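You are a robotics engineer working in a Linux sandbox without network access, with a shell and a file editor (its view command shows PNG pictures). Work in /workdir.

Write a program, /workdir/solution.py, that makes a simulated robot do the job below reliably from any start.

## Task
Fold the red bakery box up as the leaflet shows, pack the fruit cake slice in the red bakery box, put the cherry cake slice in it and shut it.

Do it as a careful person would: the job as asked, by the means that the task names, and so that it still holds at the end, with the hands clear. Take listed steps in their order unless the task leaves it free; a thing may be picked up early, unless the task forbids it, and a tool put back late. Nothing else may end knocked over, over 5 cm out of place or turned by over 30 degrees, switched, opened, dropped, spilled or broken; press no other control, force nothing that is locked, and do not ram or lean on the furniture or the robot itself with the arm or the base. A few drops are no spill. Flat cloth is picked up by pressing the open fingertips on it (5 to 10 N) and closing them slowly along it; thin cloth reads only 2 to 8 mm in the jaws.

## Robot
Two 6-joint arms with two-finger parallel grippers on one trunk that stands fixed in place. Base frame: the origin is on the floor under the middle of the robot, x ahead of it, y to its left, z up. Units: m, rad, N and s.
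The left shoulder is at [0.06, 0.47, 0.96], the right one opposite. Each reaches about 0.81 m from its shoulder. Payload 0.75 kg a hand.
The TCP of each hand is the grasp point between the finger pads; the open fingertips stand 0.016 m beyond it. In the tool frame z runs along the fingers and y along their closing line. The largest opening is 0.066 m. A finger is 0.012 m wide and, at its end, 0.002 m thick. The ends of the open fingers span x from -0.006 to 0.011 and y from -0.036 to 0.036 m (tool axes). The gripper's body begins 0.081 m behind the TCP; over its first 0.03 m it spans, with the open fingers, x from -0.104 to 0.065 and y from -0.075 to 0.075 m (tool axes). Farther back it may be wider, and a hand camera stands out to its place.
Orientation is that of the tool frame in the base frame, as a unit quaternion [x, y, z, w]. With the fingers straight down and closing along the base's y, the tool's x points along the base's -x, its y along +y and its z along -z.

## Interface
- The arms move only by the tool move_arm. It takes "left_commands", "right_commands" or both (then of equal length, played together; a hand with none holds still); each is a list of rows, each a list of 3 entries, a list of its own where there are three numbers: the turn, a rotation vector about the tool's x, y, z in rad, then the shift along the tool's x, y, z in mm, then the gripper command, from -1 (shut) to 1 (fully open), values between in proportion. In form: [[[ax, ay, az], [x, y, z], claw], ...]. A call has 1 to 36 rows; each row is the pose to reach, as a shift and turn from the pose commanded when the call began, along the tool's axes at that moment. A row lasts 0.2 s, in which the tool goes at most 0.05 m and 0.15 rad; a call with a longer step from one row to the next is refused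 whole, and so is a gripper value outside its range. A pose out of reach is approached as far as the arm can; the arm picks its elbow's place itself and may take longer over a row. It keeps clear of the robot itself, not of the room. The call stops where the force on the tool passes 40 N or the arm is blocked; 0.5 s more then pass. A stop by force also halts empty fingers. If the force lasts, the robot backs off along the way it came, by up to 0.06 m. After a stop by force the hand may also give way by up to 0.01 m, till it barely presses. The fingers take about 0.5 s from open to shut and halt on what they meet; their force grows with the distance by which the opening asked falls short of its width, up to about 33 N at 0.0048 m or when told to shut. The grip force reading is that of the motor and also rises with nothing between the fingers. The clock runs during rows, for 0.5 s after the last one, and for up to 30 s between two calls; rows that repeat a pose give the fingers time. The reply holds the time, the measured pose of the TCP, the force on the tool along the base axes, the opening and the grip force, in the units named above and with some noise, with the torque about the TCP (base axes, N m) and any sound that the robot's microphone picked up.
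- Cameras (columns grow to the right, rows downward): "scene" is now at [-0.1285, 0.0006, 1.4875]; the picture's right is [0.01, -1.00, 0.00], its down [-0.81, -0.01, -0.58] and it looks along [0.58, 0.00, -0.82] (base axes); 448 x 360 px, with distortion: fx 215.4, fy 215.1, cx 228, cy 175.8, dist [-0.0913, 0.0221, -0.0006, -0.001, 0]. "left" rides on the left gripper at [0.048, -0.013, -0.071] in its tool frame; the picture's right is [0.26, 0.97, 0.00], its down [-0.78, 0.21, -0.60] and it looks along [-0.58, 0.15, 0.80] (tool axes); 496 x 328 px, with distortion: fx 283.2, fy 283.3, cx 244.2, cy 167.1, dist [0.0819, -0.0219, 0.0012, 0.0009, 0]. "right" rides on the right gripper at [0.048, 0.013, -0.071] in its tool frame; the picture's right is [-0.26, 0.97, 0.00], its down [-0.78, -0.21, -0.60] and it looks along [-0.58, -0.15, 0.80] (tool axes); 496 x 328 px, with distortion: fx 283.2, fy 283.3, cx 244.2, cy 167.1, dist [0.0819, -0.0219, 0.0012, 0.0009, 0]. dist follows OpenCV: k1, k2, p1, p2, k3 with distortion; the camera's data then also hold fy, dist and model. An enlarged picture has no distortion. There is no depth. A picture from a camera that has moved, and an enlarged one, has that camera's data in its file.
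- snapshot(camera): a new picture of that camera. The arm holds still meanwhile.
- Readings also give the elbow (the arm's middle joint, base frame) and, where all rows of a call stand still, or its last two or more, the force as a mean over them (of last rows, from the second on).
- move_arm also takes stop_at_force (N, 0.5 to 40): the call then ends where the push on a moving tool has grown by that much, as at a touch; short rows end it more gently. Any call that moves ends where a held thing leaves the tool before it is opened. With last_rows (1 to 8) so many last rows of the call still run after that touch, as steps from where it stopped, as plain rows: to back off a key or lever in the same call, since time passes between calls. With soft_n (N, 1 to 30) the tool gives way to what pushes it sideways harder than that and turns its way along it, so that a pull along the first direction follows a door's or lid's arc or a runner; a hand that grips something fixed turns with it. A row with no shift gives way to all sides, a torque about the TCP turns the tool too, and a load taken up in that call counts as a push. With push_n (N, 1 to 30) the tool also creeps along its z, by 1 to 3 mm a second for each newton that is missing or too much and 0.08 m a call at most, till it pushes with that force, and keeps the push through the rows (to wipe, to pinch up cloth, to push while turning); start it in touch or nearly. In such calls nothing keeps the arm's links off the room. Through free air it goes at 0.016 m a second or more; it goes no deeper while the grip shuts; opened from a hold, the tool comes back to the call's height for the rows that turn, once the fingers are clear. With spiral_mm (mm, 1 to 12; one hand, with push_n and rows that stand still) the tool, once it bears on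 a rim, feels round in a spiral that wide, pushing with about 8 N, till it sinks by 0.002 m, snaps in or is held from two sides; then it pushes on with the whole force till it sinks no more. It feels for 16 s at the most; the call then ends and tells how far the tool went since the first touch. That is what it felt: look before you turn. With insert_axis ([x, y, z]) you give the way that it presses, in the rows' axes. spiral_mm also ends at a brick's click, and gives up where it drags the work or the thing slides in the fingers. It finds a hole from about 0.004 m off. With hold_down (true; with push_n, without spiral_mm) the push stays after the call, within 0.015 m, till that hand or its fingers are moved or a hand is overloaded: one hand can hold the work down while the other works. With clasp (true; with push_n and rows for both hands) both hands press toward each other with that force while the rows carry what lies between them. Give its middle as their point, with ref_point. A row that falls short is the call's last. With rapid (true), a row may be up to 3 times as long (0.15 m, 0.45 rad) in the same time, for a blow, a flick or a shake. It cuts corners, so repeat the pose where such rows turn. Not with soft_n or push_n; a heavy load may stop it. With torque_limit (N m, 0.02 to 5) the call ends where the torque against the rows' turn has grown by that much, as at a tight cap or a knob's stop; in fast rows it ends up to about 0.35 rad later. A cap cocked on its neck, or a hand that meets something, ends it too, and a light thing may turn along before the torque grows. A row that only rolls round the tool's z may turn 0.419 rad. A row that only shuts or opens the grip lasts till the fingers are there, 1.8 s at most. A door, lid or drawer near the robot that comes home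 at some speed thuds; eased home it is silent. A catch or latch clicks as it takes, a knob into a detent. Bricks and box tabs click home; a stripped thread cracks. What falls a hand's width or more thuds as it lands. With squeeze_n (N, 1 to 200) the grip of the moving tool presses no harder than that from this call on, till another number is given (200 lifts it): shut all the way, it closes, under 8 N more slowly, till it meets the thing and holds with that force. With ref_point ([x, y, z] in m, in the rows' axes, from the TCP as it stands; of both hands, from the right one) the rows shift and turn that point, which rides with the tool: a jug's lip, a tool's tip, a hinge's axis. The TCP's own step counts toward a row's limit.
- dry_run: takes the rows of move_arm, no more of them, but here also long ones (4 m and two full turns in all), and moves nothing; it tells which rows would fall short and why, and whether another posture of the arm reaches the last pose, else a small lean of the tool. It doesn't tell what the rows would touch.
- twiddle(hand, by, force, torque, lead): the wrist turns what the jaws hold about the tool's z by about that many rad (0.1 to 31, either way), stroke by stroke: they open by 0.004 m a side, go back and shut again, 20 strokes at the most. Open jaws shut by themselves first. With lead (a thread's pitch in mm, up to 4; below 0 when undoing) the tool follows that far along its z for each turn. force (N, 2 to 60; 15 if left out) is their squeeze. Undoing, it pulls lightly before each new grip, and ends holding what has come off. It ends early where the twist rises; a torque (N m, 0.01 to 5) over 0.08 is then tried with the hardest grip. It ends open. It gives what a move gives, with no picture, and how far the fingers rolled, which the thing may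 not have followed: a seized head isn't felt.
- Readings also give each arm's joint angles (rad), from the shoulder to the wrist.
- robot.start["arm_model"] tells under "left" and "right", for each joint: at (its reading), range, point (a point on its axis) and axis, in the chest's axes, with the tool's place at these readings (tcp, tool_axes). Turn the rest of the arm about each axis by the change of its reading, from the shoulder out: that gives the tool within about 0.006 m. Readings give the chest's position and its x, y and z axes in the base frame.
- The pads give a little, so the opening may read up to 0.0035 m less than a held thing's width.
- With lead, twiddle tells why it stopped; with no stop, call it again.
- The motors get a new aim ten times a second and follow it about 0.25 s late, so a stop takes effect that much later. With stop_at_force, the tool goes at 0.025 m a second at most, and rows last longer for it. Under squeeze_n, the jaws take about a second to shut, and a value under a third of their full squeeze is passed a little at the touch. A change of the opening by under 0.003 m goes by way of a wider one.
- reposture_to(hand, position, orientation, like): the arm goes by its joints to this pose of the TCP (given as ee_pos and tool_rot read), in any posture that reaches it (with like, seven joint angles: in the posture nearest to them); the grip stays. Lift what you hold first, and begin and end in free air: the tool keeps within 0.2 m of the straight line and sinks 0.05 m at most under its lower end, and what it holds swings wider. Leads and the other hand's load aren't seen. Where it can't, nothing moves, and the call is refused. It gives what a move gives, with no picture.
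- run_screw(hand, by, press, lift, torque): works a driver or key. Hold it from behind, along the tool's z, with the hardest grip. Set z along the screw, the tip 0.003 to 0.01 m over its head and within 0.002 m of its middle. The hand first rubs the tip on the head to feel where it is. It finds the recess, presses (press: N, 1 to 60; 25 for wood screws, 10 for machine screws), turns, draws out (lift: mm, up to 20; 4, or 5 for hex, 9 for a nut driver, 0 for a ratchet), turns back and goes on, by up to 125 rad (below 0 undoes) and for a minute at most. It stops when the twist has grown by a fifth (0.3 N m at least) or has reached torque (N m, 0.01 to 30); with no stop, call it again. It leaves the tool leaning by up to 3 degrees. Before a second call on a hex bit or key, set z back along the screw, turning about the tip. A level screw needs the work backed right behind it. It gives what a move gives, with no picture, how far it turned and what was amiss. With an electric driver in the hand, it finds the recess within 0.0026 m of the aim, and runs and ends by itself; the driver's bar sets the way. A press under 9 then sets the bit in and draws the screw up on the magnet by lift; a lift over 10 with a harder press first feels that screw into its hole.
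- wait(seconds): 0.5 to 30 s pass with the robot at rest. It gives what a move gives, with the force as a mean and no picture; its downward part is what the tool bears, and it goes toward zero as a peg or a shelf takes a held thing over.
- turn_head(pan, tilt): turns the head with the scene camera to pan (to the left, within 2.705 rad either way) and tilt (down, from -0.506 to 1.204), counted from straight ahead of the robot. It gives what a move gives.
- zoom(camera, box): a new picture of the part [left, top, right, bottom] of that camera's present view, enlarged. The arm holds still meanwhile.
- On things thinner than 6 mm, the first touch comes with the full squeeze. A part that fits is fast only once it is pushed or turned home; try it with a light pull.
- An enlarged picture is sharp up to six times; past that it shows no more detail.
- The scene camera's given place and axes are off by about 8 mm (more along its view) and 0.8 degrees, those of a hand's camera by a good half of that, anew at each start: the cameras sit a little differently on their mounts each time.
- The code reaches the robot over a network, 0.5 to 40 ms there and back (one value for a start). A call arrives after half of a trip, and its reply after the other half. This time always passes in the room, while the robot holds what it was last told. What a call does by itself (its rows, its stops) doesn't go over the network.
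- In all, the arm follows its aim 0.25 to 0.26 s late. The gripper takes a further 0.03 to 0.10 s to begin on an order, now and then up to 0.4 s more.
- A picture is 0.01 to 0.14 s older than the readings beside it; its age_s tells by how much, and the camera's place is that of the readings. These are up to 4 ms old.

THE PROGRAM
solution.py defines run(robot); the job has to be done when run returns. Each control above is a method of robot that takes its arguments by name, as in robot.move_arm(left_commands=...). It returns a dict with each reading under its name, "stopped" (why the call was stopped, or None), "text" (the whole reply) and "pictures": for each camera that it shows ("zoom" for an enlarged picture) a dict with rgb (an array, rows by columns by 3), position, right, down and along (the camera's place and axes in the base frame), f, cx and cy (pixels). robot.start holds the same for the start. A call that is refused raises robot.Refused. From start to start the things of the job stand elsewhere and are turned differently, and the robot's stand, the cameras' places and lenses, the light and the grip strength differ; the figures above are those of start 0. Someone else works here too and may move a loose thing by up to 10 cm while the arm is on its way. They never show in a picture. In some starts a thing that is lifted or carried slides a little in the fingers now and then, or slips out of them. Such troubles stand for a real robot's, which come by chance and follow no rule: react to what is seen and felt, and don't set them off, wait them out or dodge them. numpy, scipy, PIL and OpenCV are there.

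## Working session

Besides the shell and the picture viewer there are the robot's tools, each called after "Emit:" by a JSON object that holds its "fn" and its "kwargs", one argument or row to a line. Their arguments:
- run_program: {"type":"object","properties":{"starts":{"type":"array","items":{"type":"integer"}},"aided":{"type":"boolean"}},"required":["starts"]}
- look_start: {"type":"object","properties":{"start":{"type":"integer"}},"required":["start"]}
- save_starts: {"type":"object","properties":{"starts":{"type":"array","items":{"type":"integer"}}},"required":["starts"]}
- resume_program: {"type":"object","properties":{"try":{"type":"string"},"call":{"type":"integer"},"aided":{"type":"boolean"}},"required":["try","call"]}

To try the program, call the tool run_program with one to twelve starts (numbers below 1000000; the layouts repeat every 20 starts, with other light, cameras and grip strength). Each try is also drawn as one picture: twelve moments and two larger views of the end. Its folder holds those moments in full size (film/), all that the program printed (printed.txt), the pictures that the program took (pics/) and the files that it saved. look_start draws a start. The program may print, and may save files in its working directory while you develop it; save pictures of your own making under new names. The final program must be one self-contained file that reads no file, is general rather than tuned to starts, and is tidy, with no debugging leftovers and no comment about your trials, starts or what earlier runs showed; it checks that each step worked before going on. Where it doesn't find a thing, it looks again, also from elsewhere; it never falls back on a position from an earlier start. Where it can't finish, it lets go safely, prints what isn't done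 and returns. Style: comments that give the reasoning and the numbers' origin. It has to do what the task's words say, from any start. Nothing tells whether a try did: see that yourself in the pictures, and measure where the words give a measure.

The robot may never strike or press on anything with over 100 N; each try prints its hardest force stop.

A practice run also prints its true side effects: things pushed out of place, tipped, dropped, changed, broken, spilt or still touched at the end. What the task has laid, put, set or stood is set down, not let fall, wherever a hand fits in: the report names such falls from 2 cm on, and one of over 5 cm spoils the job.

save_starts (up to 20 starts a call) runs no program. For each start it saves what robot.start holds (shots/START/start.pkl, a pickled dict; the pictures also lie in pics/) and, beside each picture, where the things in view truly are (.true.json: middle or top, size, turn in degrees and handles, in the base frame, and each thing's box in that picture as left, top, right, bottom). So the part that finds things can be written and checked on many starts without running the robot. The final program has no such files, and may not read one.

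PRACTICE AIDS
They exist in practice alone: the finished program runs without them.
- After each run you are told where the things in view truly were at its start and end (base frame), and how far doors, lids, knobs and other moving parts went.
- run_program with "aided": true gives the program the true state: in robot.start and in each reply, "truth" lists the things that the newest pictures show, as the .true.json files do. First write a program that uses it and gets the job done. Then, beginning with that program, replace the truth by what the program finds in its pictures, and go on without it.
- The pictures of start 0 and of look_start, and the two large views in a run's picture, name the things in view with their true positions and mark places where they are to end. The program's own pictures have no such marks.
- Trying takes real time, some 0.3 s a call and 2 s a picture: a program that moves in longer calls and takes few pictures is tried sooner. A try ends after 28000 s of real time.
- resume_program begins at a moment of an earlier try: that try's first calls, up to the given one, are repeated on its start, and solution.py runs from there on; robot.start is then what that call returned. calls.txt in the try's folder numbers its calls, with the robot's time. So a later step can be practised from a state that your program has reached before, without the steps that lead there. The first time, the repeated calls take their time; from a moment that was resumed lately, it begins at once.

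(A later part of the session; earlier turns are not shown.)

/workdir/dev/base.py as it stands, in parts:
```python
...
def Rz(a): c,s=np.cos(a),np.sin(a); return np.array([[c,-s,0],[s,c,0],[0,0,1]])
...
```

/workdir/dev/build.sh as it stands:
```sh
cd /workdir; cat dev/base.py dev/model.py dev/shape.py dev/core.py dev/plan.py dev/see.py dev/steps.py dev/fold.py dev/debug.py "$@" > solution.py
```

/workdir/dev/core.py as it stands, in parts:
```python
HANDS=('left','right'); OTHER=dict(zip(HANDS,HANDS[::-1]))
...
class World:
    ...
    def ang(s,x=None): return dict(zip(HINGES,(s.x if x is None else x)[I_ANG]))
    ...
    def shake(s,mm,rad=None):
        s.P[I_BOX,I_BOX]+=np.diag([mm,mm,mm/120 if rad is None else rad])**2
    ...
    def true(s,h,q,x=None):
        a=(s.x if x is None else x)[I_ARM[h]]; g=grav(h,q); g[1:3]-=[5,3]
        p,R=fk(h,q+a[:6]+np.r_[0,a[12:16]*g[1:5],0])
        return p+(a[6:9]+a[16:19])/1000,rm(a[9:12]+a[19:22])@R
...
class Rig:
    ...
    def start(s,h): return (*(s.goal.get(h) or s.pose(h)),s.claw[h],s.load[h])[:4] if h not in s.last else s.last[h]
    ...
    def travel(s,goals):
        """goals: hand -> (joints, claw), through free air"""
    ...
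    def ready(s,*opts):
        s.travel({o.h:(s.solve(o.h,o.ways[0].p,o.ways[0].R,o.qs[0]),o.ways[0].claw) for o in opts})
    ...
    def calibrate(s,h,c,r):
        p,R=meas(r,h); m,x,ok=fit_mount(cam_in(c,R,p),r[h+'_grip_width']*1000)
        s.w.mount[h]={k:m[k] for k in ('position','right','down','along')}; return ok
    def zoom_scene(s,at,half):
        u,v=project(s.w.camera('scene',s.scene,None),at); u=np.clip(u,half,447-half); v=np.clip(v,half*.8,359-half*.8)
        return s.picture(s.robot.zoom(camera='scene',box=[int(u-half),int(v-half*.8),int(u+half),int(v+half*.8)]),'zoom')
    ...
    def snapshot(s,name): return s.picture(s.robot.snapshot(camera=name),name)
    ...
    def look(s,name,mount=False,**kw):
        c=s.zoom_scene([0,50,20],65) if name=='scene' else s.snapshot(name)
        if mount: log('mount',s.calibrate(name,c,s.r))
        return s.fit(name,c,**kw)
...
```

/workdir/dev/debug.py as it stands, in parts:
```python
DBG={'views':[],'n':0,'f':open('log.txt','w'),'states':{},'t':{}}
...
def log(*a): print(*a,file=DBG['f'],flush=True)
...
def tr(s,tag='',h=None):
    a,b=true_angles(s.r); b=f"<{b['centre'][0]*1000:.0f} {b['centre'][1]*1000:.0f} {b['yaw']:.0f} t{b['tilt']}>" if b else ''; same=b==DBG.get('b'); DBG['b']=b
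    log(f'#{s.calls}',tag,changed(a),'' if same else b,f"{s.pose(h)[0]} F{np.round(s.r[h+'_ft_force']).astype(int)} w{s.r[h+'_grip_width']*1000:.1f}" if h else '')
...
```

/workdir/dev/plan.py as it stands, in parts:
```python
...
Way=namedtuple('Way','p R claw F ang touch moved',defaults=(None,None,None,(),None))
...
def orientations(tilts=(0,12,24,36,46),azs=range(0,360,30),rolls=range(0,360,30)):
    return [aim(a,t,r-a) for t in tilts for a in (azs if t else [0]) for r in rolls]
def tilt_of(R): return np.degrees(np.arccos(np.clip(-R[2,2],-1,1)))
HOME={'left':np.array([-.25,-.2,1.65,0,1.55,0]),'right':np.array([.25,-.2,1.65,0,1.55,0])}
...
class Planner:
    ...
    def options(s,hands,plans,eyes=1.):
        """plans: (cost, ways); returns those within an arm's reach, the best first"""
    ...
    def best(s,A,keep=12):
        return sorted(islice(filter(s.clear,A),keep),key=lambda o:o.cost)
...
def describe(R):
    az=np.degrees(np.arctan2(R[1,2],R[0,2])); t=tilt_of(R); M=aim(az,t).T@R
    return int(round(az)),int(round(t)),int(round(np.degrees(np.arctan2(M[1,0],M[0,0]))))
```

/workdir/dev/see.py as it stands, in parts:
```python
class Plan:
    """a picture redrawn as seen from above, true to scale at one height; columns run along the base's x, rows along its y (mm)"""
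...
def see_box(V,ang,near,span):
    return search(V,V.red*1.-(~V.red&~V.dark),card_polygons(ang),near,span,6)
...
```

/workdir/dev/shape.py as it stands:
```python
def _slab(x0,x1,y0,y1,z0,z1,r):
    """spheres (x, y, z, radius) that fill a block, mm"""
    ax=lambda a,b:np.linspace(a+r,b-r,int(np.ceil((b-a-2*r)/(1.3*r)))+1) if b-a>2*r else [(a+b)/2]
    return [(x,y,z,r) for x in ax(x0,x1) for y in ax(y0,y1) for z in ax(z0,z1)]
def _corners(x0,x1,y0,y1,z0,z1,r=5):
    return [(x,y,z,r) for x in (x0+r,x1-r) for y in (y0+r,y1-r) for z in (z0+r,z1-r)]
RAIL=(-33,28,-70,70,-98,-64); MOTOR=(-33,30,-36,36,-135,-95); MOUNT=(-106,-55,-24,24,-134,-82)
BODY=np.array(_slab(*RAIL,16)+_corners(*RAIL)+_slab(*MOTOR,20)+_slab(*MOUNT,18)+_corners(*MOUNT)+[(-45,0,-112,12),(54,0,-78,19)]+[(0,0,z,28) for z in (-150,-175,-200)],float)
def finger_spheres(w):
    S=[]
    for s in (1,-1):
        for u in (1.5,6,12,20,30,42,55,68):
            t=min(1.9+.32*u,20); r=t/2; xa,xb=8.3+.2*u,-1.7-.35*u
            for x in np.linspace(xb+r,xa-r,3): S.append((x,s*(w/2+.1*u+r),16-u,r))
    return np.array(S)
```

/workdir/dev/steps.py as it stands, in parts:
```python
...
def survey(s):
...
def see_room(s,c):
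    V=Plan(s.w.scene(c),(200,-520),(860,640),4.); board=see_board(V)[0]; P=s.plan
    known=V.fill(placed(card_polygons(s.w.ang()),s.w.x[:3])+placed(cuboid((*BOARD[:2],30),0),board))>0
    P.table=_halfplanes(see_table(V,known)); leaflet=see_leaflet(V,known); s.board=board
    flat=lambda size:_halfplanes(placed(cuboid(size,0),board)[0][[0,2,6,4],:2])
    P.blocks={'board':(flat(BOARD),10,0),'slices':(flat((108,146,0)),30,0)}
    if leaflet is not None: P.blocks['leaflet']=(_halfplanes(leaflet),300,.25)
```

```bash
cd /workdir; cat dev/fold.py dev/debug.py dev/fake.py dev/res.py dev/last.sh dev/e2.py; cat /tmp/all.py /tmp/why.py
```

```text
IDEAL={'sideR':(395,125,25),'sideL':(405,100,18),'fear':(380,105,4),'inner':(380,100,4),'bear':(370,80,0),'flap':(370,80,0)}
EDGE={'sideR':((127.8,0),(-1,0)),'sideL':((-127.8,0),(1,0)),'inner':((0,-181.2),(0,1)),'flap':((0,307),(0,-1))}
def leaning(d,lean,slant,flip):
    """tool whose fingers close along d, its top leaning towards d; also the direction from the rear finger to the leading one"""
    c,s=np.cos(np.radians(lean)),np.sin(np.radians(lean)); ahead=d*c-UPV*s
    return frame(-d*s-UPV*c,ahead*flip)@Ry(np.radians(slant)),ahead
def lift_plans(ang,name,rise,later,alongs=(0,-18,18,-42,42)):
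    """rise: states while the pad carries the edge; later: (state, distance of the fingertip from the edge, opening, lean)"""
    xy,d=EDGE[name]; d=np.array([*d,0.]); touch=('table','top','front')*(name=='inner')+('table',)+family(name)
    for along in alongs:
        for slant in (0,-8,8,-16,16):
            for flip,(more,aside) in product((1,-1),((0,0),(12,0),(24,0))+((0,14),(14,14))*(slant!=0)):
                def W(a,sink=0.,w=50.,part=0.,back=0.,up=0.,floor=False):
                    R,ahead=leaning(d,-8-more*part,slant+np.sign(slant)*aside*part,flip); sink-=3*(name=='inner' and abs(along)>24); p=on_panel(a,name,*(xy+d[:2]*sink+np.abs(d[1::-1])*along),-CARD/2)
                    if floor: p[2]=0
                    return Way(p+ahead*w/2-d*back+UPV*(up+5*abs(R[2,0])),R,claw_for(w),None,a,touch)
                yield abs(slant)/10+abs(along)/50+(more+aside)/40,([W(ang,back=8,up=60,floor=True),W(ang,back=7,up=10,floor=True),W(ang,back=4,floor=True),W(ang,floor=True)]
                    +[W(a) for a in rise]+[W(*x) for x in later]+[W(*later[-1],back=8),W(*later[-1],back=10,up=45)])
def lift(s,name,rise,later,peak,N=4.,dwell=6,hands=HANDS,walls=None):
    ang=s.w.ang(); d=np.array([*EDGE[name][1],0.])
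    a=prepare(s,lift_plans(ang,name,rise,later),IDEAL[name],17.,[(c+abs(y)/60,d[:2]*x+d[1::-1]*y) for c,x in ((.4,55),(0,30),(0,0),(.1,-30)) for y in (0,30,-30)],hands,walls)
    W=a.ways; h=a.h; claw=W[2].claw; n=4+len(rise)
    do(s,a,1,2); s.look(h); w0=s.r[h+'_grip_width']*1000; land(s,h,W[2]); p=s.pose(h)[0]; q=s.q[h]; s.sunk=.004; slide=d*((W[3].p-p)@d+4)
    for k in range(3):
        s.creep(h,q,[(slide*t,d*N*u,claw) for t,u in ((.5,0),(1,.3),(1,.7),(1,1),(1,1))[3*(k>0):]],1); tr(s,f'slid {W[3].p}',h)
        if s.r[h+'_grip_width']*1000-w0>.7: break
        slide=slide+d*2.5
    s.creep(h,q,[(slide+w.p-W[3].p,d*N,claw) for w in W[4:n]],-1); tr(s,f'rose {W[n-1].p}',h)
    s.goal[h]=s.pose(h)
    if s.r[h+'_grip_width']*1000-w0<.3 and ang[name]<15 and name.startswith('side'): s.follow({h:[W[0]._replace(p=s.pose(h)[0]+UPV*30)]}); return done(s,a)
    do(s,a,n,n+peak+1); s.took(s.robot.wait(seconds=dwell)); tr(s,'dwelt',h); do(s,a,n+peak+1,None); done(s,a)
def raise_side(s,n,hands=HANDS):
    for k in range(6):
        a=s.w.ang(); st=lambda v:{**a,n:v}
        lift(s,n,[st(v) for v in (9,19,30,42) if v>a[n]] or [a],[(st(60),10,48,.3),(st(80),16,42,.6),(st(100),16,36,.8),(st(122),14,30,1),(st(146),12,30,1),(st(120),14,30,1),(st(95),16,36,1),(st(74),16,40,1)],4,hands=hands,walls=())
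        if s.w.ang()[n]>72: return
def fold_ear(s,n,top=138):
    a=s.w.ang(); st=span(a,{**a,n:top},7); xy=(108 if n[-1]=='R' else -108,-109 if n[0]=='f' else 109)
    o=prepare(s,push_plans(n,xy,st,{**a,n:70}),IDEAL[n[:4]])
    do(s,o,1,2); do(s,o,2,-2); s.took(s.robot.wait(seconds=5)); tr(s,'dwelt',o.h); s.follow({o.h:o.ways[5:-3][::-1]+o.ways[-2:]}); done(s,o); tr(s,n)
def raise_front(s,tries=2):
    for k in range(tries):
        a=s.w.ang(); st=lambda f,r:{**bent(a,'inner',r),'front':f}
        lift(s,'inner',[st(f,f*.6) for f in (4,9,15,22) if f>a['front']] or [a],[(st(38,20),6,50,.3),(st(60,28),12,50,.6),(st(85,36),14,46,1),(st(92,65),14,40,1),(st(92,100),14,34,1),(st(88,70),14,40,1),(st(70,55),14,44,1),(st(48,46),14,44,1)],4,N=3)
        if s.w.ang()['front']>35: return
def lock_front(s):
    a=prepare(s,roll_plans(s.w.ang(),(-35,35)),IDEAL['inner']); h=a.h; home=a.ways[8]._replace(claw=-1); heard=len(s.sounds)
    do(s,a,1,2); do(s,a,2,8); s.grip(h,-1); tr(s,'squeezed',h)
    for k in range(5):
        s.follow({h:[home._replace(R=Rx(np.radians(lean))@home.R) for lean in (7,7,7,-4,-4)]}); tr(s,'rocked',h)
        if s.r[h+'_grip_width']<.0105: break
    s.follow({h:[home]}); s.follow({h:a.ways[-2:-1]}); do(s,a,-1,None); done(s,a)
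def tip_plans(ang,top=97):
    """the tray is tipped on to its back wall, so that the table folds that crease"""
    crease=np.array([0,74,CARD/2]); flat={n:0 for n in ang}; rest={**ang,'back':36}
    for cost,ways in wall_grips(ang,('front',)):
        def W(t): Q=Rx(-np.radians(t)); return ways[2]._replace(p=crease+Q@(ways[2].p-crease),R=Q@ways[2].R,F=-UPV*min(8,t/3),ang=flat)
        turn=[W(t) for t in np.linspace(0,top,7)[1:]]
        yield cost,ways+turn+turn[-2::-1]+[W(0)._replace(R=Rx(np.radians(t))@ways[2].R,F=-UPV*10,ang=rest) for t in (0,8,8)]+[w._replace(ang=rest) for w in ways[::-1]]
def alone(s,plans,ideal,good=3.):
    plans=Plans(plans)
    def choose():
        A=s.plan.best(s.plan.options(HANDS,plans,.5))
        if not A: raise Stuck('out of reach (0,')
        return A[0].cost,(A[0],A[0])
    a=arrange(s,choose,[s.w.ang()]*2,ideal,good)[0]; h=a.h; W=a.ways; log('alone',h,round(a.cost,1),round(a.gap),describe(W[1].R),W[2].p.round())
    let_go(s); s.travel({h:(s.solve(h,W[0].p,W[0].R,a.qs[0]),W[0].claw),OTHER[h]:(HOME[OTHER[h]],1)}); s.look(h)
    return a
def raise_back(s):
    a=alone(s,tip_plans(s.w.ang()),IDEAL['flap']); do(s,a,1,2); s.grip(a.h,-1); do(s,a,3,6); do(s,a,6,9); s.took(s.robot.wait(seconds=4)); tr(s,'dwelt',a.h)
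    do(s,a,9,-2); do(s,a,-2,None); done(s,a); find_box(s)
def twist_plans(ang,name):
    k=1 if name[-1]=='R' else -1
    for back in (ang['back'],80):
        st=span(ang,{**ang,'back':back,name:112},6); st+=span(st[-1],{**ang,name:56},3)[1:]
        for cost,ways in pinch_plans(name,(101*k,232),(0,-1),st,-k*np.arange(10,41,5),30,('lid',)): yield cost-1.5+.8*(back==80),ways
def straddle(ang,name,along,flip,w=None,off=0.,away=0.,tilt=0.,reach=28.,R=None,lead=-1):
    """the jaws stand astride a crease of the lid, one pad on either outer face"""
    _,pt,ax,_=PANELS[name]; out=np.cross(UPV,[*ax,0.]); F,t=frames(ang)['lid']; half=np.radians(180-ang[name])/2
    inward=F@(UPV*np.sin(half)-out*np.cos(half)); across=F@(UPV*np.cos(half)+out*np.sin(half)); gap=2*reach*np.sin(half)+CARD*np.cos(half); w=gap if w is None else w
    p=on_panel(ang,'lid',*((along,pt[1]) if name=='flap' else (pt[0],along)))+inward*(reach*np.cos(half)-CARD/2*np.sin(half)-5*(name!='flap')-off)
    if R is not None: p=p+lead*(across*gap-R[:,1]*flip*w)/2
    else: R=frame(inward,across*flip) if name=='flap' else Rx(-np.radians(tilt))@frame(-F[:,1],across*flip)
    return Way(p-R[:,2]*away,R,claw_for(w),None,ang,(name,'lid')+('flap',)*(off==0))
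def wing_clamp_plans(ang,name):
    for flip,(more,extra) in product((1,-1),((8,0),(35,.8))):
        at=lambda v:{**ang,'back':min(88,ang['back']+more),name:v}; rest={**ang,name:96}; W=lambda a,*x,**k:straddle(a,name,233,flip,*x,**k)
        yield extra-1.5,[W(ang,64,32,50,10),W(ang,64,32,0,10),W(ang,64,tilt=10),W(at(ang[name]),tilt=10),W(at(100),tilt=7),W(at(125),tilt=3),W(at(150)),W(at(172),0),W(at(140),tilt=2),W(at(105),50,tilt=7),W(rest,62,30,0,7),W(rest,62,30,60,7)]
def flap_plans(ang):
    """the pinched flap is stood up while the lid is laid back on the table"""
    flat=lambda v:{**ang,'back':0,'lid':0,'flap':v}; rest={**ang,'back':5,'lid':3,'flap':55}
    for x in (0,-15,15):
        for cost,ways in pinch_plans('flap',(x,291),(0,-1),span(ang,flat(90),5)+[flat(106),flat(80),rest],(0,-10,10,-20,20),36,('lid',)): yield cost+abs(x)/60,ways
def fold_flap(s):
    a=prepare(s,flap_plans(s.w.ang()),IDEAL['flap']); do(s,a,1,2); s.look(a.h); s.grip(a.h,-1); do(s,a,2,8); do(s,a,8,None); done(s,a)
def fold_wing(s,n):
    if s.w.ang()[n]<35:
        a=prepare(s,twist_plans(s.w.ang(),n),IDEAL['flap']); do(s,a,1,2); s.look(a.h); s.grip(a.h,-1); tr(s,'pinched',a.h); do(s,a,2,-4); do(s,a,-4,None); done(s,a); need(s,n,35)
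    a=prepare(s,wing_clamp_plans(s.w.ang(),n),IDEAL['flap']); do(s,a,1,2); s.look(a.h); do(s,a,2,5); do(s,a,5,8)
    s.took(s.robot.wait(seconds=2)); tr(s,'dwelt',a.h); do(s,a,8,None); done(s,a)
def lid_at(ang,back,lid,flap): return {**ang,'back':back,'lid':lid,'flap':flap}
def on_flap(a,x,R,back=0.,out=0.,push=0.):
    n=frames(a)['flap'][0][:,2]; return Way(touching(a,'flap',x,288,R)-n*back-R[:,2]*out,R,-1,n*push,a,('flap','lid'))
def stand_states(ang):
    return [ang]*3+[lid_at(ang,b,max(l,ang['lid']),ang['flap']+f) for b,l,f in ((52,13,3),(64,19,6),(72,25,8))+((78,32,9),)*4]
def stand_plans(st):
    for R,x in product(orientations((30,40,48),range(210,316,15)),(-30,0,30)):
        yield abs(tilt_of(R)-40)/30+abs(R[0,2])/2+abs(x)/100,[on_flap(st[0],x,R,18,55),on_flap(st[0],x,R,16)]+[on_flap(a,x,R) for a in st[2:]]
def steady_plans(st):
    """the jaws hold the front wall till the lid stands, and lean out from under the flap as they leave"""
    for x,slant,flip,keep in product((0,-12,12),range(-30,31,10),(1,-1),(0,1)):
        def W(lean,w,y,z,F=None):
            R=Rx(np.radians(lean))@frame(-UPV,[0,flip,0])@Ry(np.radians(slant*flip*(keep or not lean)))
            return Way(np.array([x,y,z]),R,claw_for(w),F,None,('front','top','inner','fearL','fearR'))
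        ways=[W(0,36,-70.6,88),W(0,36,-70.6,33)]+[W(0,0,-70.6,33,-UPV*8)]*5+[W(8,40,-68,35),W(32,44,-70,55),W(36,44,-108,100)]
        yield abs(slant)/40+abs(x)/60,[w._replace(ang=a) for w,a in zip(ways,st)]
TUCK=((86,36,75,1),(88,48,88,3),(88,58,100,4),(88,66,112,5),(88,72,114,5),(88,78,112,5))
def tuck_plans(ang):
    """the front finger presses the flap in while the rear one brings the lid down"""
    st=[lid_at(ang,*x[:3]) for x in TUCK]; touch=('flap','lid','top','front','inner')
    for x,slant,lean,flip in product((-25,0,25),range(-30,31,10),(18,26),(1,-1)):
        tool=lambda lean:Rx(np.radians(lean))@frame(-UPV,[0,flip,0])@Ry(np.radians(slant*flip)); R=tool(lean); rear=R[:,1]*flip
        def W(a,push=0.,up=0.): return Way(on_panel(a,'flap',x,288,-CARD/2-1)+rear*16+UPV*up,R,claw_for(32),frames(a)['flap'][0][:,2]*push,a,touch)
        def E(a,z,push=0.): return Way(np.array([x,-28,z])-tool(10)[:,1]*flip*30,tool(10),claw_for(60),-UPV*push,a,touch)
        shut=lid_at(ang,90,90,90)
        yield abs(slant)/40+abs(x)/60,[W(ang,0,45),W(ang,0,14),W(ang,1),W(ang,1)]+[W(a,k[3]) for a,k in zip(st,TUCK)]+[E(lid_at(ang,88,79,92),76,2),E(shut,54,8),E(shut,110)]
def backstop_plans(st):
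    for R in orientations((15,25,35),range(225,316,15)):
        P=SHUT@R.T; y=75.5-P[P[:,2]<26,1].min(); W=lambda a,back=0.,up=0.,push=0.:Way(np.array([0,y+back+51*np.cos(np.radians(a['back'])),28+up]),R,-1,np.array([0,-push,0]),a,('back','lid'))
        yield abs(tilt_of(R)-25)/30+abs(R[0,2]),[W(st[0],30,50)]*3+[W(st[3],8)]+[W(a,push=2) for a in st[4:-1]]+[W(st[-1],25,60)]
def shut(s):
    P=s.plan; st=stand_states(s.w.ang()); ang=st[-1]; T=list(tuck_plans(ang)); plans=[Plans(x) for x in (stand_plans(st),steady_plans(st),T,backstop_plans([w.ang for w in T[0][1]]))]
    def choose():
        A,B,T,C=[P.options(HANDS,x,.3) for x in plans]; t,a=P.pair(T,A,upto=3); cost=P.cost; b=P.pair([a],B,True)[1]; cost+=P.cost-a.cost; c=P.pair([t],C,True)[1]; return (cost+P.cost-t.cost)/2,(a,b,t,c)
    a,b,t,c=arrange(s,choose,st[2:],IDEAL['flap'],4.); log('shut',[(o.h,float(round(o.cost,1)),round(o.gap),describe(o.ways[1].R),o.ways[2].p[0]) for o in (a,b,t,c)]); let_go(s); s.ready(a,b); s.look(a.h); s.look(b.h)
    do(s,b,1,2); s.grip(b.h,-1); do(s,b,2,3); do(s,a,1,7); do(s,b,7,None)
    for n in ('back','lid','flap'): s.w.expect(n,ang[n])
    s.ready(t); do(s,t,1,3); w=a.ways[-1]; s.follow({a.h:[w._replace(p=w.p-w.R[:,2]*35)]}); s.ready(c); do(s,c,3,4); shot(s,'2behind')
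    for i in range(4,13):
        s.follow({o.h:o.ways[i:i+1] for o in (t,c)}); tr(s,f'{i} {t.ways[i].p}',t.h); tr(s,f'   {c.ways[i].p}',c.h)
        if i in (7,9): shot(s,f'3in{i}')
    s.took(s.robot.wait(seconds=3)); tr(s,'free'); shot(s,'4free')
def lean_plans(ang):
    at=lambda b,l:{**ang,'back':b,'lid':max(l,ang['lid'])}; st=[ang,at(52,4),at(65,12),at(72,25),at(78,37),at(83,47)]; back=[at(72,40),at(56,28),at(42,19)]
    for R,x in product(orientations((30,40,50),range(225,316,15)),(0,-20,20)):
        def W(a,back=0.,out=0.): return Way(touching(a,'flap',x,270,R)-frames(a)['flap'][0][:,2]*back-R[:,2]*out,R,-1,None,a,('lid','flap'))
        yield abs(tilt_of(R)-42)/30+abs(R[0,2])+abs(x)/50,[W(ang,14,55),W(ang,12)]+[W(a) for a in st+back]+[W(back[-1],12),W(back[-1],16,55)]
def lean_lid(s):
    plans=list(lean_plans(s.w.ang())); a=prepare(s,plans,IDEAL['flap'],held=7,good=4.5); do(s,a,1,8); s.took(s.robot.wait(seconds=3)); tr(s,'dwelt',a.h); do(s,a,8,None); done(s,a)
DBG={'views':[],'n':0,'f':open('log.txt','w'),'states':{},'t':{}}
np.set_printoptions(precision=1)
def log(*a): print(*a,file=DBG['f'],flush=True)
def log2(*a): pass
def true_angles(r):
    d={t['name']:t for t in r.get('truth') or []}
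    return {n:d['red bakery box '+v]['now'] for n,v in TRUE.items() if 'red bakery box '+v in d},d.get('red bakery box')
def changed(a):
    old=DBG.setdefault('seen',{}); new={k:v for k,v in a.items() if abs(v-old.get(k,0))>1.4}; old.update(new)
    return ' '.join(f'{k}={v:.0f}' for k,v in new.items())
def tr(s,tag='',h=None):
    a,b=true_angles(s.r); b=f"<{b['centre'][0]*1000:.0f} {b['centre'][1]*1000:.0f} {b['yaw']:.0f} t{b['tilt']}>" if b else ''; same=b==DBG.get('b'); DBG['b']=b
    log(f'#{s.calls}',tag,changed(a),'' if same else b,f"{s.pose(h)[0]} F{np.round(s.r[h+'_ft_force']).astype(int)} w{s.r[h+'_grip_width']*1000:.1f}" if h else '')
def snap(s):
    DBG['states'][s.calls]=pickle.dumps({k:v for k,v in s.__dict__.items() if k not in('robot','r','w','plan')}|{'holder':s.holder and (s.holder.cost,s.holder.h,[tuple(x) for x in s.holder.ways]),'w':s.w.__dict__,'room':(s.plan.blocks,s.plan.table)})
_took,_fit=Rig.took,Rig.fit
def _took2(s,r): _took(s,r); snap(s)
def _picture(s,r,name):
    s.calls+=1; snap(s)
    if 'truth' in r: s.r['truth']=r['truth']
    return r['pictures'][name]
def _fit2(s,name,c,**k):
    DBG['n']+=1; q=s.q.get(name); DBG['views'].append((s.calls,name,c,q,s.w.x.copy(),s.w.P.copy(),s.r.get('truth'),dict(s.w.mount))); info=_fit(s,name,c,**k); snap(s)
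    cv2.imwrite(f"v{s.calls:03d}_{name}.jpg",draw(s.w.camera(name,c,q),s.w.ang())[...,::-1]); return info
Rig.took,Rig.picture,Rig.fit=_took2,_picture,_fit2
def save_state(s):
    pickle.dump(DBG['views'],open('views.pkl','wb')); pickle.dump(DBG['states'],open('states.pkl','wb'))
class Timed:
    def __init__(s,r): s.r=r; s.start=r.start; s.Refused=r.Refused
    def __getattr__(s,n):
        def f(**k):
            t=time.time(); o=getattr(s.r,n)(**k); e=DBG['t'].setdefault(n,[0,0]); e[0]+=1; e[1]+=round(time.time()-t); return o
        return f
def resumed(robot):
    import base64
    d=pickle.loads(base64.b64decode(RESUME)); w=World.__new__(World); w.__dict__.update(d.pop('w')); s=Rig.__new__(Rig); s.plan=Planner(w); room=d.pop('room',None); s.__dict__.update(d); s.holder=s.holder and Option(*s.holder[:2],[Way(*x) for x in s.holder[2]],None,None); s.w=w; s.robot=robot; s.r=robot.start
    if 'left_ee_pos' not in s.r: s.took(robot.wait(seconds=.5))
    if room: s.plan.blocks,s.plan.table=room
    else: see_room(s,s.snapshot('scene'))
    return s
def shot(s,tag,at=(0,0,20),k=45): cv2.imwrite(f's_{tag}.jpg',s.zoom_scene(at,k)['rgb'][...,::-1])
def sync(s):
    a,b=true_angles(s.r)
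    for n,v in a.items(): s.w.expect(n,v,1.)
def run(robot):
    t0=time.time(); robot=Timed(robot); s=resumed(robot) if 'RESUME' in globals() else begin(robot)
    try: test(s)
    except Exception: import traceback; log(traceback.format_exc()[-400:])
    finally: save_state(s); log(round(time.time()-t0),s.r['time_s'],DBG['t'])
def need(s,n,v):
    a=true_angles(s.r)[0].get(n)
    if a is not None and a<v: raise Stuck(f'{n} {a}')
exec(open('/workdir/dev/off.py').read())
import base64
class FakeRobot:
    def __init__(s,n=0):
        s.start=pickle.load(open(f'/workdir/shots/{n}/start.pkl','rb')); s.t=0
    def wait(s,seconds): s.t+=seconds; return None
def tr(*a): pass
def sync(s): pass
def shot(*a,**k): pass
class Fake(Rig):
    def took(s,r): pass
    def jump(s,h,q): s.q[h]=s.aimq[h]=q
    def play(s,paths,still=None,**k):
        s.last={}; s.robot.t+=.7+.2*max(map(len,paths.values()))
        for h,p in paths.items():
            s.q[h]=s.aimq[h]=p[-1][0]; s.claw[h]=p[-1][1]; s.load[h]=p[-1][2]; s.r[h+'_ft_force']=[0,0,-p[-1][2][2]]; s.r[h+'_grip_width']=(width(p[-1][1])+bool(still))/1000
        return True
    def grip(s,h,claw,**k): s.claw[h]=claw
    def look(s,*a,**k): s.robot.t+=.3
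    def touched(s,*a): pass
def fake(x,y,yaw,n=0,**ang):
    r=FakeRobot(n); w=World(x,y,np.radians(yaw)); s=Fake(r,w)
    for h in HANDS: s.calibrate(h,r.start['pictures'][h],r.start); s.jump(h,HOME[h])
    for k,v in ang.items(): w.expect(k,v)
    return s
exec(open('/tmp/lay.py').read())
def find_box(s,*a): pass
def layout(n):
    t=LAY[n]['red bakery box']; s=fake(t['centre'][0]*1000,t['centre'][1]*1000,t['yaw'],n); c=s.robot.start['pictures']['scene']
    b=see_box(Plan(c,(200,-520),(860,640),4.),{},np.array([420,100,0.]),180)[0]; s.w.x[17:19]=s.w.x[:2]-b[:2]; see_room(s,c)
    return s
def need(*a): pass
import glob
def restore(run,call):
    d=glob.glob(f'/workdir/runs/{run:03d}_*')[0]; S=pickle.load(open(d+'/states.pkl','rb')); d=pickle.loads(S[call if call>0 else max(S)]); s=layout(0); s.w.__dict__.update(d.pop('w')); s.plan.blocks,s.plan.table=d.pop('room'); s.__dict__.update(d)
    s.holder=s.holder and Option(*s.holder[:2],[Way(*x) for x in s.holder[2]],None,None); s.r=dict(s.r); return s
import sys,pickle,base64,glob
d=glob.glob(f'/workdir/runs/{int(sys.argv[1]):03d}_*')[0]
open('/workdir/dev/resume.py','w').write('RESUME=%r\n'%base64.b64encode(pickle.load(open(d+'/states.pkl','rb'))[int(sys.argv[2])]))
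print(d, [l for l in open(d+'/calls.txt') if l.split()[0]==sys.argv[2]])
d=$(ls -dt /workdir/runs/* | head -1); echo $d; sed -e 's/  */ /g' -e 's/\[ /[/g' -e 's/ \]/]/g' -e 's/\.0\([],]\)/\1/g' $d/log.txt | cut -c1-${1:-200}; tail -4 $d/printed.txt | cut -c1-200; date
def leaning(u,lean,slant,flip):
    c,s=np.cos(np.radians(lean)),np.sin(np.radians(lean)); out=u*c+UPV*s
    return frame(u*s-UPV*c,out*flip)@Ry(np.radians(slant))
def attempt(s,h,name,R,N,D):
    d=np.array([*EDGE[name][1],0.]); g=edge_grip(R,d,50); ang=s.w.ang(); cl=claw_for(50); ang[name]=0
    W=lambda t,**k:edge_way(R,g,name,0,bent(ang,name,t),0,**k)
    s.follow({h:[W(0,back=8,up=14),W(0,back=6,up=9)]}); s.w.shake(2,.01); s.look(h); w0=s.r[h+'_grip_width']*1000
    land(s,h,W(0,back=4)); p=s.pose(h)[0]; s.sunk=.004; out=[]
    def note(): out.append(f"{true_angles(s.r)[0].get(name,-9):.0f}/{s.pose(h)[0][2]-p[2]:.1f}/{s.r[h+'_grip_width']*1000-w0:.1f}")
    gap=(W(0).p-p)@d+4; q=s.q[h]
    s.creep(h,q,[(d*gap*t,d*u,cl) for t,u in ((.5,0),(1,1),(1,2),(1,2))],1); note()
    s.creep(h,q,[(d*gap,d*u-UPV*D,cl) for u in (2,2,N,N)],1); note(); out.append(f"Fz{s.r[h+'_ft_force'][2]:.0f}")
    s.creep(h,q,[(d*gap+UPV*z,d*N,cl) for z in (5,11)],-1); note()
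    for t in (1,1,2):
        s.took(s.robot.wait(seconds=t)); note()
        if out[-1][0] in '012' and out[-1][1]=='/': break
    log(describe(R),'N',N,'D',D,' '.join(out))
    s.goal[h]=s.pose(h); s.follow({h:[W(8,back=10),W(0,back=14,up=10)]})
def debug_view(s,*a): s.calls+=1; snap(s)
def log2(*a): print(*a,file=DBG['f'],flush=True)
def log(*a):
    if a[0]!='felt': log2(*a)
def run(robot):
    s=resumed(robot); t0=time.time()
    try:
          for name,h in (('sideR','left'),):
            u=-np.array([*EDGE[name][1],0.])
            plans=[p for p in lift_plans(s.w.ang(),name,[(s.w.ang(),0,50,0)],(0,)) if tilt_of(p[1][0].R)<10]
            a=prepare(s,plans,17.,[(0,(-55,0))],hands=[h]); flip=np.sign(a.ways[1].R[:,1]@u)
            for lean in (-8,-22,-34):
                for N,D in ((3,0),(7,0),(3,14),(7,14)): attempt(s,h,name,leaning(u,lean,0,flip),N,D)
            s.follow({a.h:[a.ways[0]]}); let_go(s)
    except Exception: import traceback; log(traceback.format_exc()[-900:])
    finally: save_state(s); log(time.time()-t0,s.r['time_s'])
import sys
exec(open('/workdir/dev/fake.py').read())
out=[]
def log(*a):
    if a[0].startswith('arrange'): out.append('>(%d,%d,%d)%s'%(*a[1],a[2][0]))
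    if a[0]=='do': out.append('%s%.1f'%(a[1][0][0][0],a[2]))
for n in map(int,sys.argv[1:]):
    out.clear(); t0=time.time(); s=layout(n)
    try:
        for x in SIDES[::1 if s.w.x[2]>.3 else -1]: raise_side(s,x); s.w.expect(x,80)
        for x in ('fearR','fearL'): fold_ear(s,x); s.w.expect(x,79)
        raise_front(s); lock_front(s)
        for x in SIDES+('fearR','fearL'): s.w.expect(x,90)
        for x in ('bearR','bearL'): fold_ear(s,x); s.w.expect(x,79)
    except Stuck as e: out.append(str(e))
    print(n,*out,'|',round(time.time()-t0),round(s.robot.t),flush=True)
import sys
exec(open('/workdir/dev/fake.py').read())
from collections import Counter
def log(*a): pass
def tray(x,y,yaw,**k):
    s=layout(0); s.w.x[:3]=x,y,np.radians(yaw)
    for n in SIDES+('fearR','fearL','front','top','inner'): s.w.expect(n,90)
    for n in ('bearR','bearL'): s.w.expect(n,80)
    for n,v in k.items(): s.w.expect(n,v)
    return s
def why(s,plans,hands=HANDS,n=14):
    A=s.plan.options(hands,plans); print(len(A),'reachable')
    for o in A[:n]:
        g=[s.plan.gap(s.plan.spheres(o.h,q,w.claw,w.p,w.R),w.ang,w.touch,why=True)+(i,) for i,(w,q) in enumerate(zip(o.ways,o.qs))]
        m=min(g); print(o.h,round(o.cost,1),describe(o.ways[1].R),'gap %.0f %s @%d'%m)
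if __name__=='__main__' and len(sys.argv)>1:
  for pose in eval(sys.argv[1]):
    s=tray(*pose,back=52,lid=10); print(pose)
    for n in ('wingR','wingL'):
        print(n,'twist'); why(s,twist_plans(s.w.ang(),n),n=8); s.w.expect(n,65); print(n,'clamp'); why(s,clamp_plans(s.w.ang(),n),n=8); s.w.expect(n,96)
```

```bash
cd /workdir; ls runs/066_start0 runs/066_start0/* | head -60; cat runs/066_start0/log.txt | cut -c1-180; cat /tmp/lay.py; cat dev/off.py dev/mont.py; python -c "
import json;print(json.dumps(json.load(open('shots/0/pics/000_scene.true.json')))[:2500])"
```

```text
runs/066_start0/calls.txt
runs/066_start0/film.png
runs/066_start0/log.txt
runs/066_start0/printed.txt
runs/066_start0/s_2behind.jpg
runs/066_start0/s_3in7.jpg
runs/066_start0/s_3in9.jpg
runs/066_start0/s_4free.jpg
runs/066_start0/solution.py
runs/066_start0/states.pkl
runs/066_start0/v257_left.jpg
runs/066_start0/v258_right.jpg
runs/066_start0/views.pkl

runs/066_start0:
calls.txt
film.png
log.txt
printed.txt
s_2behind.jpg
s_3in7.jpg
s_3in9.jpg
s_4free.jpg
solution.py
states.pkl
v257_left.jpg
v258_right.jpg
views.pkl
shut [('left', 0.8, 26, (-150, 40, -120), np.float64(30.0)), ('right', 1.7, 13, (0, 10, 0), np.float64(-12.0)), ('right', 2.9, 17, (37, 39, -136), np.float64(0.0)), ('left', 1.0, 1
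#259 1:2 aim [-12.  -70.6  33. ] sideR=89 sideL=89 fearL=90 bearR=85 bearL=84 front=90 top=73 inner=106 back=38 lid=10 wingR=97 flap=52 <375 112 3 t0> [-11.9 -70.5  34.2] F[2 4 5] 
#261 2:3 aim [-12.  -70.6  33. ]  <375 113 3 t0> [-11.5 -71.   33.3] F[ 0  2 12] w8.5
#262 1:7 aim [ 30.   13.6 189.4] bearL=89 back=85 lid=27 wingL=98 flap=56  [ 30.1  13.7 187.2] F[-18  11   0] w0.0
#263 7:None aim [ -12 -108  100] bearR=89  [ -11.7 -108.    99.6] F[10 12 -6] w44.6
#265 1:3 aim [  0.   27.7 194.7] back=82 lid=31 flap=64  [  0.5  28.4 191.3] F[ 9 28  5] w32.0
#268 3:4 aim [ 0.  98.9 28. ] flap=62  [ 0.6 98.7 26.6] F[-9  6  6] w0.0
#270 4 [  0.   -5.6 171.8] back=90 lid=35  [ -0.1  -2.9 176.1] F[ 8 21  1] w32.0
#270    [ 0.  83.8 28. ]   [-0.2 81.7 26.2] F[-9  7  6] w0.0
#271 5 [  0.  -28.7 140.1] back=88 lid=52 flap=75 <376 113 3 t0> [  0.9 -26.4 146. ] F[ 7 16  0] w32.2
#271    [ 0.  82.1 28. ]   [ 0.1 82.1 25.6] F[-10  10   5] w0.0
#272 6 [  0.  -36.6 115.2] back=86 lid=66 flap=95 <377 112 4 t0> [  1.7 -36.8 119.2] F[ 0 -4  9] w32.6
#272    [ 0.  82.1 28. ]   [ 0.2 82.2 25.6] F[-10  12   7] w0.0
#273 7 [  0.  -38.1  95.6] lid=74 flap=117  [  1.6 -39.6  99.1] F[ 2 -4  8] w33.2
#273    [ 0.  82.1 28. ]   [ 0.4 82.4 25.6] F[-10  12   6] w0.0
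#275 8 [  0.  -40.3  82. ] flap=124 <376 111 3 t0> [ -0.2 -37.4  85.6] F[2 0 6] w29.8
#275    [ 0.  82.1 28. ]   [ 0.2 81.8 25.7] F[-9  8  6] w0.0
#276 9 [  0.  -42.8  68.2] lid=79 <375 111 3 t0> [ -1.5 -37.2  73.3] F[2 0 6] w35.0
#276    [ 0.  82.1 28. ]   [ 0.1 81.2 25.5] F[-8  8  5] w0.0
#278 10 [  0.  -57.5  70.8] lid=81 flap=93 <377 100 2 t0> [ -1.3 -55.   70.7] F[ -6 -17   3] w60.4
#278    [ 0.  82.1 28. ]   [-0.4 79.6 25.8] F[-7  5  4] w0.0
#279 11 [  0.  -57.5  48.8] lid=85 <377 101 3 t0> [ -1.3 -53.   63.2] F[-2  2 22] w60.7
#279    [ 0.  80.3 28. ]   [-0.  78.4 26.4] F[-10   7   5] w0.0
#280 12 [  0.  -57.5 104.8]  <376 99 2 t0> [ -2.  -55.1 106.5] F[ 0  1 -7] w60.5
#280    [  0.  105.3  88. ]   [ -1.2 105.3  85. ] F[11 -6 -7] w0.0
#281 free   
67 474.4 {'move_arm': [20, 56], 'snapshot': [2, 2], 'zoom': [4, 4], 'wait': [1, 3]}
import json,glob,numpy as np
LAY={}
for n in range(20):
    d={}
    for f in glob.glob(f'/workdir/shots/{n}/pics/*.true.json'):
        for t in json.load(open(f))['things']: d[t['name']]=t
    LAY[n]=d
def board(n):
    f,c=LAY[n]['fruit cake slice'],LAY[n]['cherry cake slice']
    return (np.array(f['centre'][:2])+c['centre'][:2])*500,np.radians(f['yaw']-3)
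import os; os.chdir('/tmp')
exec(''.join(open('/workdir/dev/%s.py'%n).read() for n in ('base','model','shape','core','plan','see','steps','fold')))
def log(*a): print(*a)
def log2(*a): pass
import sys,glob
from PIL import Image, ImageDraw
# usage: mont.py cols scale files...
cols=int(sys.argv[1]); sc=float(sys.argv[2]); fs=sys.argv[3:]
ims=[Image.open(f).convert('RGB') for f in fs]
w=int(max(i.width for i in ims)*sc); h=int(max(i.height for i in ims)*sc)
W=Image.new('RGB',(w*cols,h*((len(ims)+cols-1)//cols)))
for i,(f,im) in enumerate(zip(fs,ims)):
    im=im.resize((int(im.width*sc),int(im.height*sc)),Image.LANCZOS); ImageDraw.Draw(im).text((3,3),f.split('/')[-1][:-4],fill=(0,255,0)); W.paste(im,((i%cols)*w,(i//cols)*h))
W.save('/workdir/pics/m.png')
{"time_s": 0.0, "things": [{"name": "red bakery box", "centre": [0.351, 0.151, 0.741], "size": [0.153, 0.148, 0.003], "yaw": 32.0, "tilt": 0, "foot_top_z": [0.74, 0.743], "box": [170, 167, 218, 210]}, {"name": "fruit cake slice", "centre": [0.536, -0.107, 0.76], "size": [0.1, 0.048, 0.02], "yaw": -56.0, "tilt": 0, "foot_top_z": [0.75, 0.77], "box": [242, 142, 266, 159]}, {"name": "red bakery box inside", "top": [0.35, 0.153, 0.743], "size": [0.126, 0.111], "yaw": 32.0}, {"name": "cherry cake slice", "centre": [0.613, -0.061, 0.76], "size": [0.1, 0.048, 0.02], "yaw": -63.0, "tilt": 0, "foot_top_z": [0.75, 0.77], "box": [232, 131, 255, 146]}, {"name": "red bakery box back wall", "centre": [0.298, 0.236, 0.741], "moves": "turns", "axis": [0.85, 0.53, 0.0], "pivot": [0.312, 0.214, 0.741], "now": -0.0, "shut_open": [90.0, 0.0], "box": [159, 181, 185, 215]}, {"name": "red bakery box left side", "centre": [0.264, 0.097, 0.741], "moves": "turns", "axis": [-0.53, 0.85, 0.0], "pivot": [0.286, 0.111, 0.741], "now": -0.0, "shut_open": [90.0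, 0.0], "box": [186, 192, 223, 215]}, {"name": "red bakery box left back ear", "centre": [0.212, 0.182, 0.741], "handles": [[0.209, 0.206, 0.741]], "moves": "turns", "axis": [0.85, 0.53, 0.0], "pivot": [0.226, 0.157, 0.741], "now": 0.0, "shut_open": [90.0, 0.0], "box": [176, 210, 190, 215]}, {"name": "red bakery box front wall", "centre": [0.404, 0.067, 0.741], "moves": "turns", "axis": [-0.85, -0.53, 0.0], "pivot": [0.39, 0.089, 0.741], "now": -0.0, "shut_open": [90.0, 0.0], "box": [201, 162, 229, 192]}, {"name": "red bakery box right side", "centre": [0.438, 0.205, 0.741], "moves": "turns", "axis": [0.53, -0.85, 0.0], "pivot": [0.416, 0.192, 0.741], "now": -0.0, "shut_open": [90.0, 0.0], "box": [166, 159, 199, 180]}, {"name": "red bakery box right back ear", "centre": [0.385, 0.29, 0.741], "handles": [[0.37, 0.306, 0.741]], "moves": "turns", "axis": [0.85, 0.53, 0.0], "pivot": [0.401, 0.266, 0.741], "now": 0.0, "shut_open": [90.0, 0.0], "box": [155, 173, 170, 187]}, {"name": "red bakery box left front ear", "centre": [0.317, 0.013, 0.741], "handles": [[0.338, -0.001, 0.741]], "moves": "turns", "axis": [-0.85, -0.53, 0.0], "pivot": [0.301, 0.037, 0.741], "now": -0.0, "shut_open": [90.0, 0.0], "box": [218, 186, 234, 202]}, {"name": "red bakery box wall top", "centre": [0.419, 0.042, 0.741], "moves": "turns", "axis": [-0.85, -0.53, 0.0], "pivot": [0.417, 0.045, 0.741], "now": -0.0, "shut_open": [90.0, 0.0], "box": [211, 162, 230, 186
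```

View /workdir/start0/pics/000_scene.png

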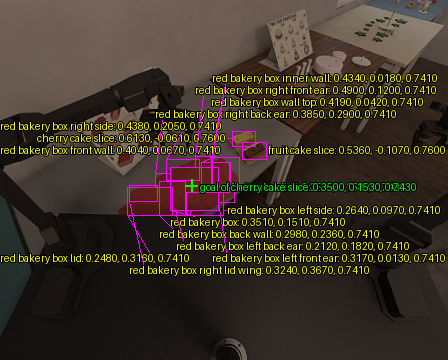

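```bash
cd /workdir; cat dev/setup.py; cat /tmp/sl.py; grep -l "survey(s)" runs/*/solution.py | head -3; for f in runs/030*/solution.py; do grep -n -A14 "^def run" $f | cut -c1-220 | tail -20; done; head -20 runs/030*/log.txt | cut -c1-200
```

```text
def setup(robot):
    b=[t for t in robot.start['truth'] if t['name']=='red bakery box'][0]
    w=World(b['centre'][0]*1000,b['centre'][1]*1000,np.radians(b['yaw'])); w.P[:3,:3]=np.diag([1,1,.005])**2
    s=Rig(robot,w)
    for h in HANDS: log(h,s.calibrate(h,robot.start['pictures'][h],robot.start))
    return s
def fin(p,R,side,w=66.):
    """tool tip-centre for a given place of one fingertip"""
    return np.asarray(p,float)-R[:,1]*side*w/2
def gap(s):
    def al(h):
        p,R=s.w.true(h,s.q[h]); f=finger_spheres(33+33*s.claw[h]); b=BODY; S=np.vstack([f,b]); return np.c_[S[:,:3]@R.T+p*1000,S[:,3]]
    S,T=al('left'),al('right'); return round((np.linalg.norm(S[:,None,:3]-T[None,:,:3],axis=2)-S[:,None,3]-T[None,:,3]).min())
def first_looks(s):
    s.jump('left',s.solve('left',np.array([-90,130,130.]),aim(-50,0)))
    s.look('left',reaches=(35,25,15,8,5,3,3))
    s.jump('right',s.solve('right',np.array([-20,-120,110.]),aim(55,10)))
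    s.look('right',reaches=(35,25,15,8,5,3,3))
    s.look('scene',reaches=(20,12,8,5,3,3))
def zoom_tip(s,h,P,k=45):
    c=s.robot.start['pictures'][h] if 'pictures' in s.robot.start and h in s.robot.start['pictures'] else dict(f=283.2,cx=244.2,cy=167.1)
    u,v=project({**s.w.mount[h],'f':283.2,'cx':244.2,'cy':167.1},P); u=np.clip(u,k,495-k); v=np.clip(v,k*.7,327-k*.7)
    s.robot.zoom(camera=h,box=[int(u-k),int(v-k*.7),int(u+k),int(v+k*.7)]); s.calls+=1
def sync(s):
    a,b=true_angles(s.r)
    for n,v in a.items(): s.w.expect(n,v,1.)
import sys; sys.path.insert(0,'/workdir/dev')
from base import *
import glob
for n in range(20):
    T={}
    for f in glob.glob(f'shots/{n}/pics/*.true.json'):
        for t in json.load(open(f))['things']: T[t['name']]=t
    out=f'{n:2d}'
    for k in ('fruit cake slice','cherry cake slice'):
        if k not in T: out+=' none'; continue
        c=np.array(T[k]['centre']); a=np.radians(T[k]['yaw']); u=np.array([np.cos(a),np.sin(a),0]); v=np.array([-u[1],u[0],0])
        out+=f' | {c[0]:.3f} {c[1]:.3f} {T[k]["yaw"]:4.0f}'
        for h in ('right','left'):
            d=c-SH[h]; uu=u*np.sign(u@d); vv=v*np.sign(v@d); res=[]
            for cross in (0,10,20):
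                best=None
                for lean in range(0,61,2):
                    z=unit(np.array([0,0,-1.])+uu*np.tan(np.radians(lean))); z=z*np.cos(np.radians(cross))+vv*np.sin(np.radians(cross))
                    tip=c-uu*.015; tip[2]=.757
                    if np.linalg.norm(tip-z*.2157-SH[h])<.598: best=lean; break
                res.append(best)
            out+=f' {h[0]} {np.hypot(*d[:2]):.2f} '+'/'.join('--' if r is None else f'{r:2d}' for r in res)
    print(out)
runs/028_start5/solution.py
runs/029_start5/solution.py
runs/030_start0/solution.py
749:def run(robot):
750-    s=setup(robot); t0=time.time()
751-    try:
752-        survey(s); drag(s,np.array([385,135,np.radians(37)]))
753-        for n in ('sideL','sideR'):
754-            lift(s,n,52,11)
755-            if s.w.ang()[n]<8: return
756-            simple(s,sweep_plans(n,*fold(s,n,118),12,(0,-35)))
757-    except Exception: import traceback; log(traceback.format_exc()[-900:])
758-    finally: save_state(s); log(time.time()-t0,s.r['time_s'])
left 0.9833333333333333
right 0.65
pair cost 0.7 gap 80 [('left', 0.1, 55, (0, 0, 90)), ('right', 0.6, 87, (30, 15, 30))] 25 25
mount 0.9833333333333333
#2 v1 left  (261, 263, 1.1) box [351. 151.] 32.0  ([0.351, 0.151, 0.741], 32.0, 0)
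mount 1.0
#3 v2 right  (169, 172, 3.2) box [351.  151.1] 32.1  ([0.351, 0.151, 0.741], 32.0, 0)
pair cost 0.4 gap 50 [('left', 0.2, 99, (0, 0, 120)), ('right', 0.1, 77, (0, 0, -60))] 25 25
#5 v3 left  (166, 166, 0.4) box [351.  151.1] 32.1  ([0.351, 0.151, 0.741], 32.0, 0)
#6 v4 right  (243, 246, 1.5) box [351.  151.1] 32.1  ([0.351, 0.151, 0.741], 32.0, 0)
#7 v5 scene  (270, 270, 1.3) box [351.  151.1] 32.1  ([0.351, 0.151, 0.741], 32.0, 0)
pair cost 1.4 gap 27 [('left', 0.5, 18, (90, 12, 180)), ('right', 0.9, 54, (60, 24, 30))] 25 25
#11 held 15 TRUE wingL=0.3 ([0.351, 0.151, 0.741], 32.0, 0) [ -1.4 149.6   5.6] F[3.8, -4.0, 28.7] w0.0
#11 held 15 TRUE wingL=0.3 ([0.351, 0.151, 0.741], 32.0, 0) [-43.1 -43.7   4. ] F[-10.9, -24.4, 17.0] w0.0
felt left 1.5 sd 2.5
felt right -1.0 sd 2.0
#12 dragged [  7.4 117.7   4. ] TRUE wingL=0.3 ([0.378, 0.14, 0.741], 36.0, 0) [  6.1 122.7   4.5] F[-9.4, 10.5, 23.5] w0.0
#12 dragged [-16.2 -75.    5.1] TRUE wingL=0.3 ([0.378, 0.14, 0.741], 36.0, 0) [-18.1 -76.4   5.1] F[-8.9, -13.9, 12.6] w0.0
#14 v6 scene  (244, 245, 0.9) box [378.8 141.3] 36.1  ([0.379, 0.141, 0.742], 36.0, 0)
#15 v7 left  (99, 101, 0.3) box [378.9 141.2] 36.1  ([0.379, 0.141, 0.742], 36.0, 0)
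```

```bash
cd /workdir; cat >> dev/steps.py <<'EOF'
def begin(robot):
    s=Rig(robot,World(420,100,0)); c=robot.start['pictures']['scene']
    for h in HANDS: s.calibrate(h,robot.start['pictures'][h],robot.start)
    for k in range(2):
        s.w.x[:3],seen,missing=see_box(Plan(c,(200,-520),(860,640),4.),{},np.array([420,100,0.]),180); see_room(s,c); log('box',s.w.x[:3]*[1,1,57.3],round(seen,2),round(missing,2))
        if k==0: s.travel({h:(HOME[h],1) for h in HANDS}); c=s.snapshot('scene')
    s.w.shake(15,.03); s.look('scene',reaches=(20,12,8,5,3,3)); survey(s); see_room(s,c); tr(s,f'begun {s.w.x[:3]*[1,1,57.3]}')
    return s
EOF
cat > dev/e1.py <<'EOF'
def keep(s,name,c): DBG['views'].append((s.calls,name,c,s.q.get(name),s.w.x.copy(),s.w.P.copy(),s.r.get('truth'),dict(s.w.mount)))
def inbox(s,p): return Rz(-s.w.x[2])@(np.asarray(p,float)-[*s.w.x[:2],0])
def test(s):
    s.travel({h:(HOME[h],1) for h in HANDS}); b=s.board
    keep(s,'scene',s.zoom_scene(inbox(s,[*b[:2],20]),40)); keep(s,'scene',s.zoom_scene([0,50,20],65))
    v=np.array([-np.sin(b[2]),np.cos(b[2]),0]); v*=np.sign(v@[b[0]-60,b[1]+470,0])
    for k,up in ((-45,70),(45,70)):
        p=np.array([*b[:2],20])+v*k
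        plans=[(tilt_of(R)/30+abs(R[:,0]@inbox(s,v+[*s.w.x[:2],0])),[Way(inbox(s,p)-R[:,2]*up,R,1,None,s.w.ang())]*3) for R in orientations((0,12,24,36,46,55),range(0,360,15),range(0,360,15))]
        o=s.plan.best(s.plan.options(['right'],plans,0))[0]; s.ready(o); keep(s,'right',s.snapshot('right')); log(describe(o.ways[0].R))
EOF
sh dev/build.sh dev/e1.py
```

```text
(no output)
```

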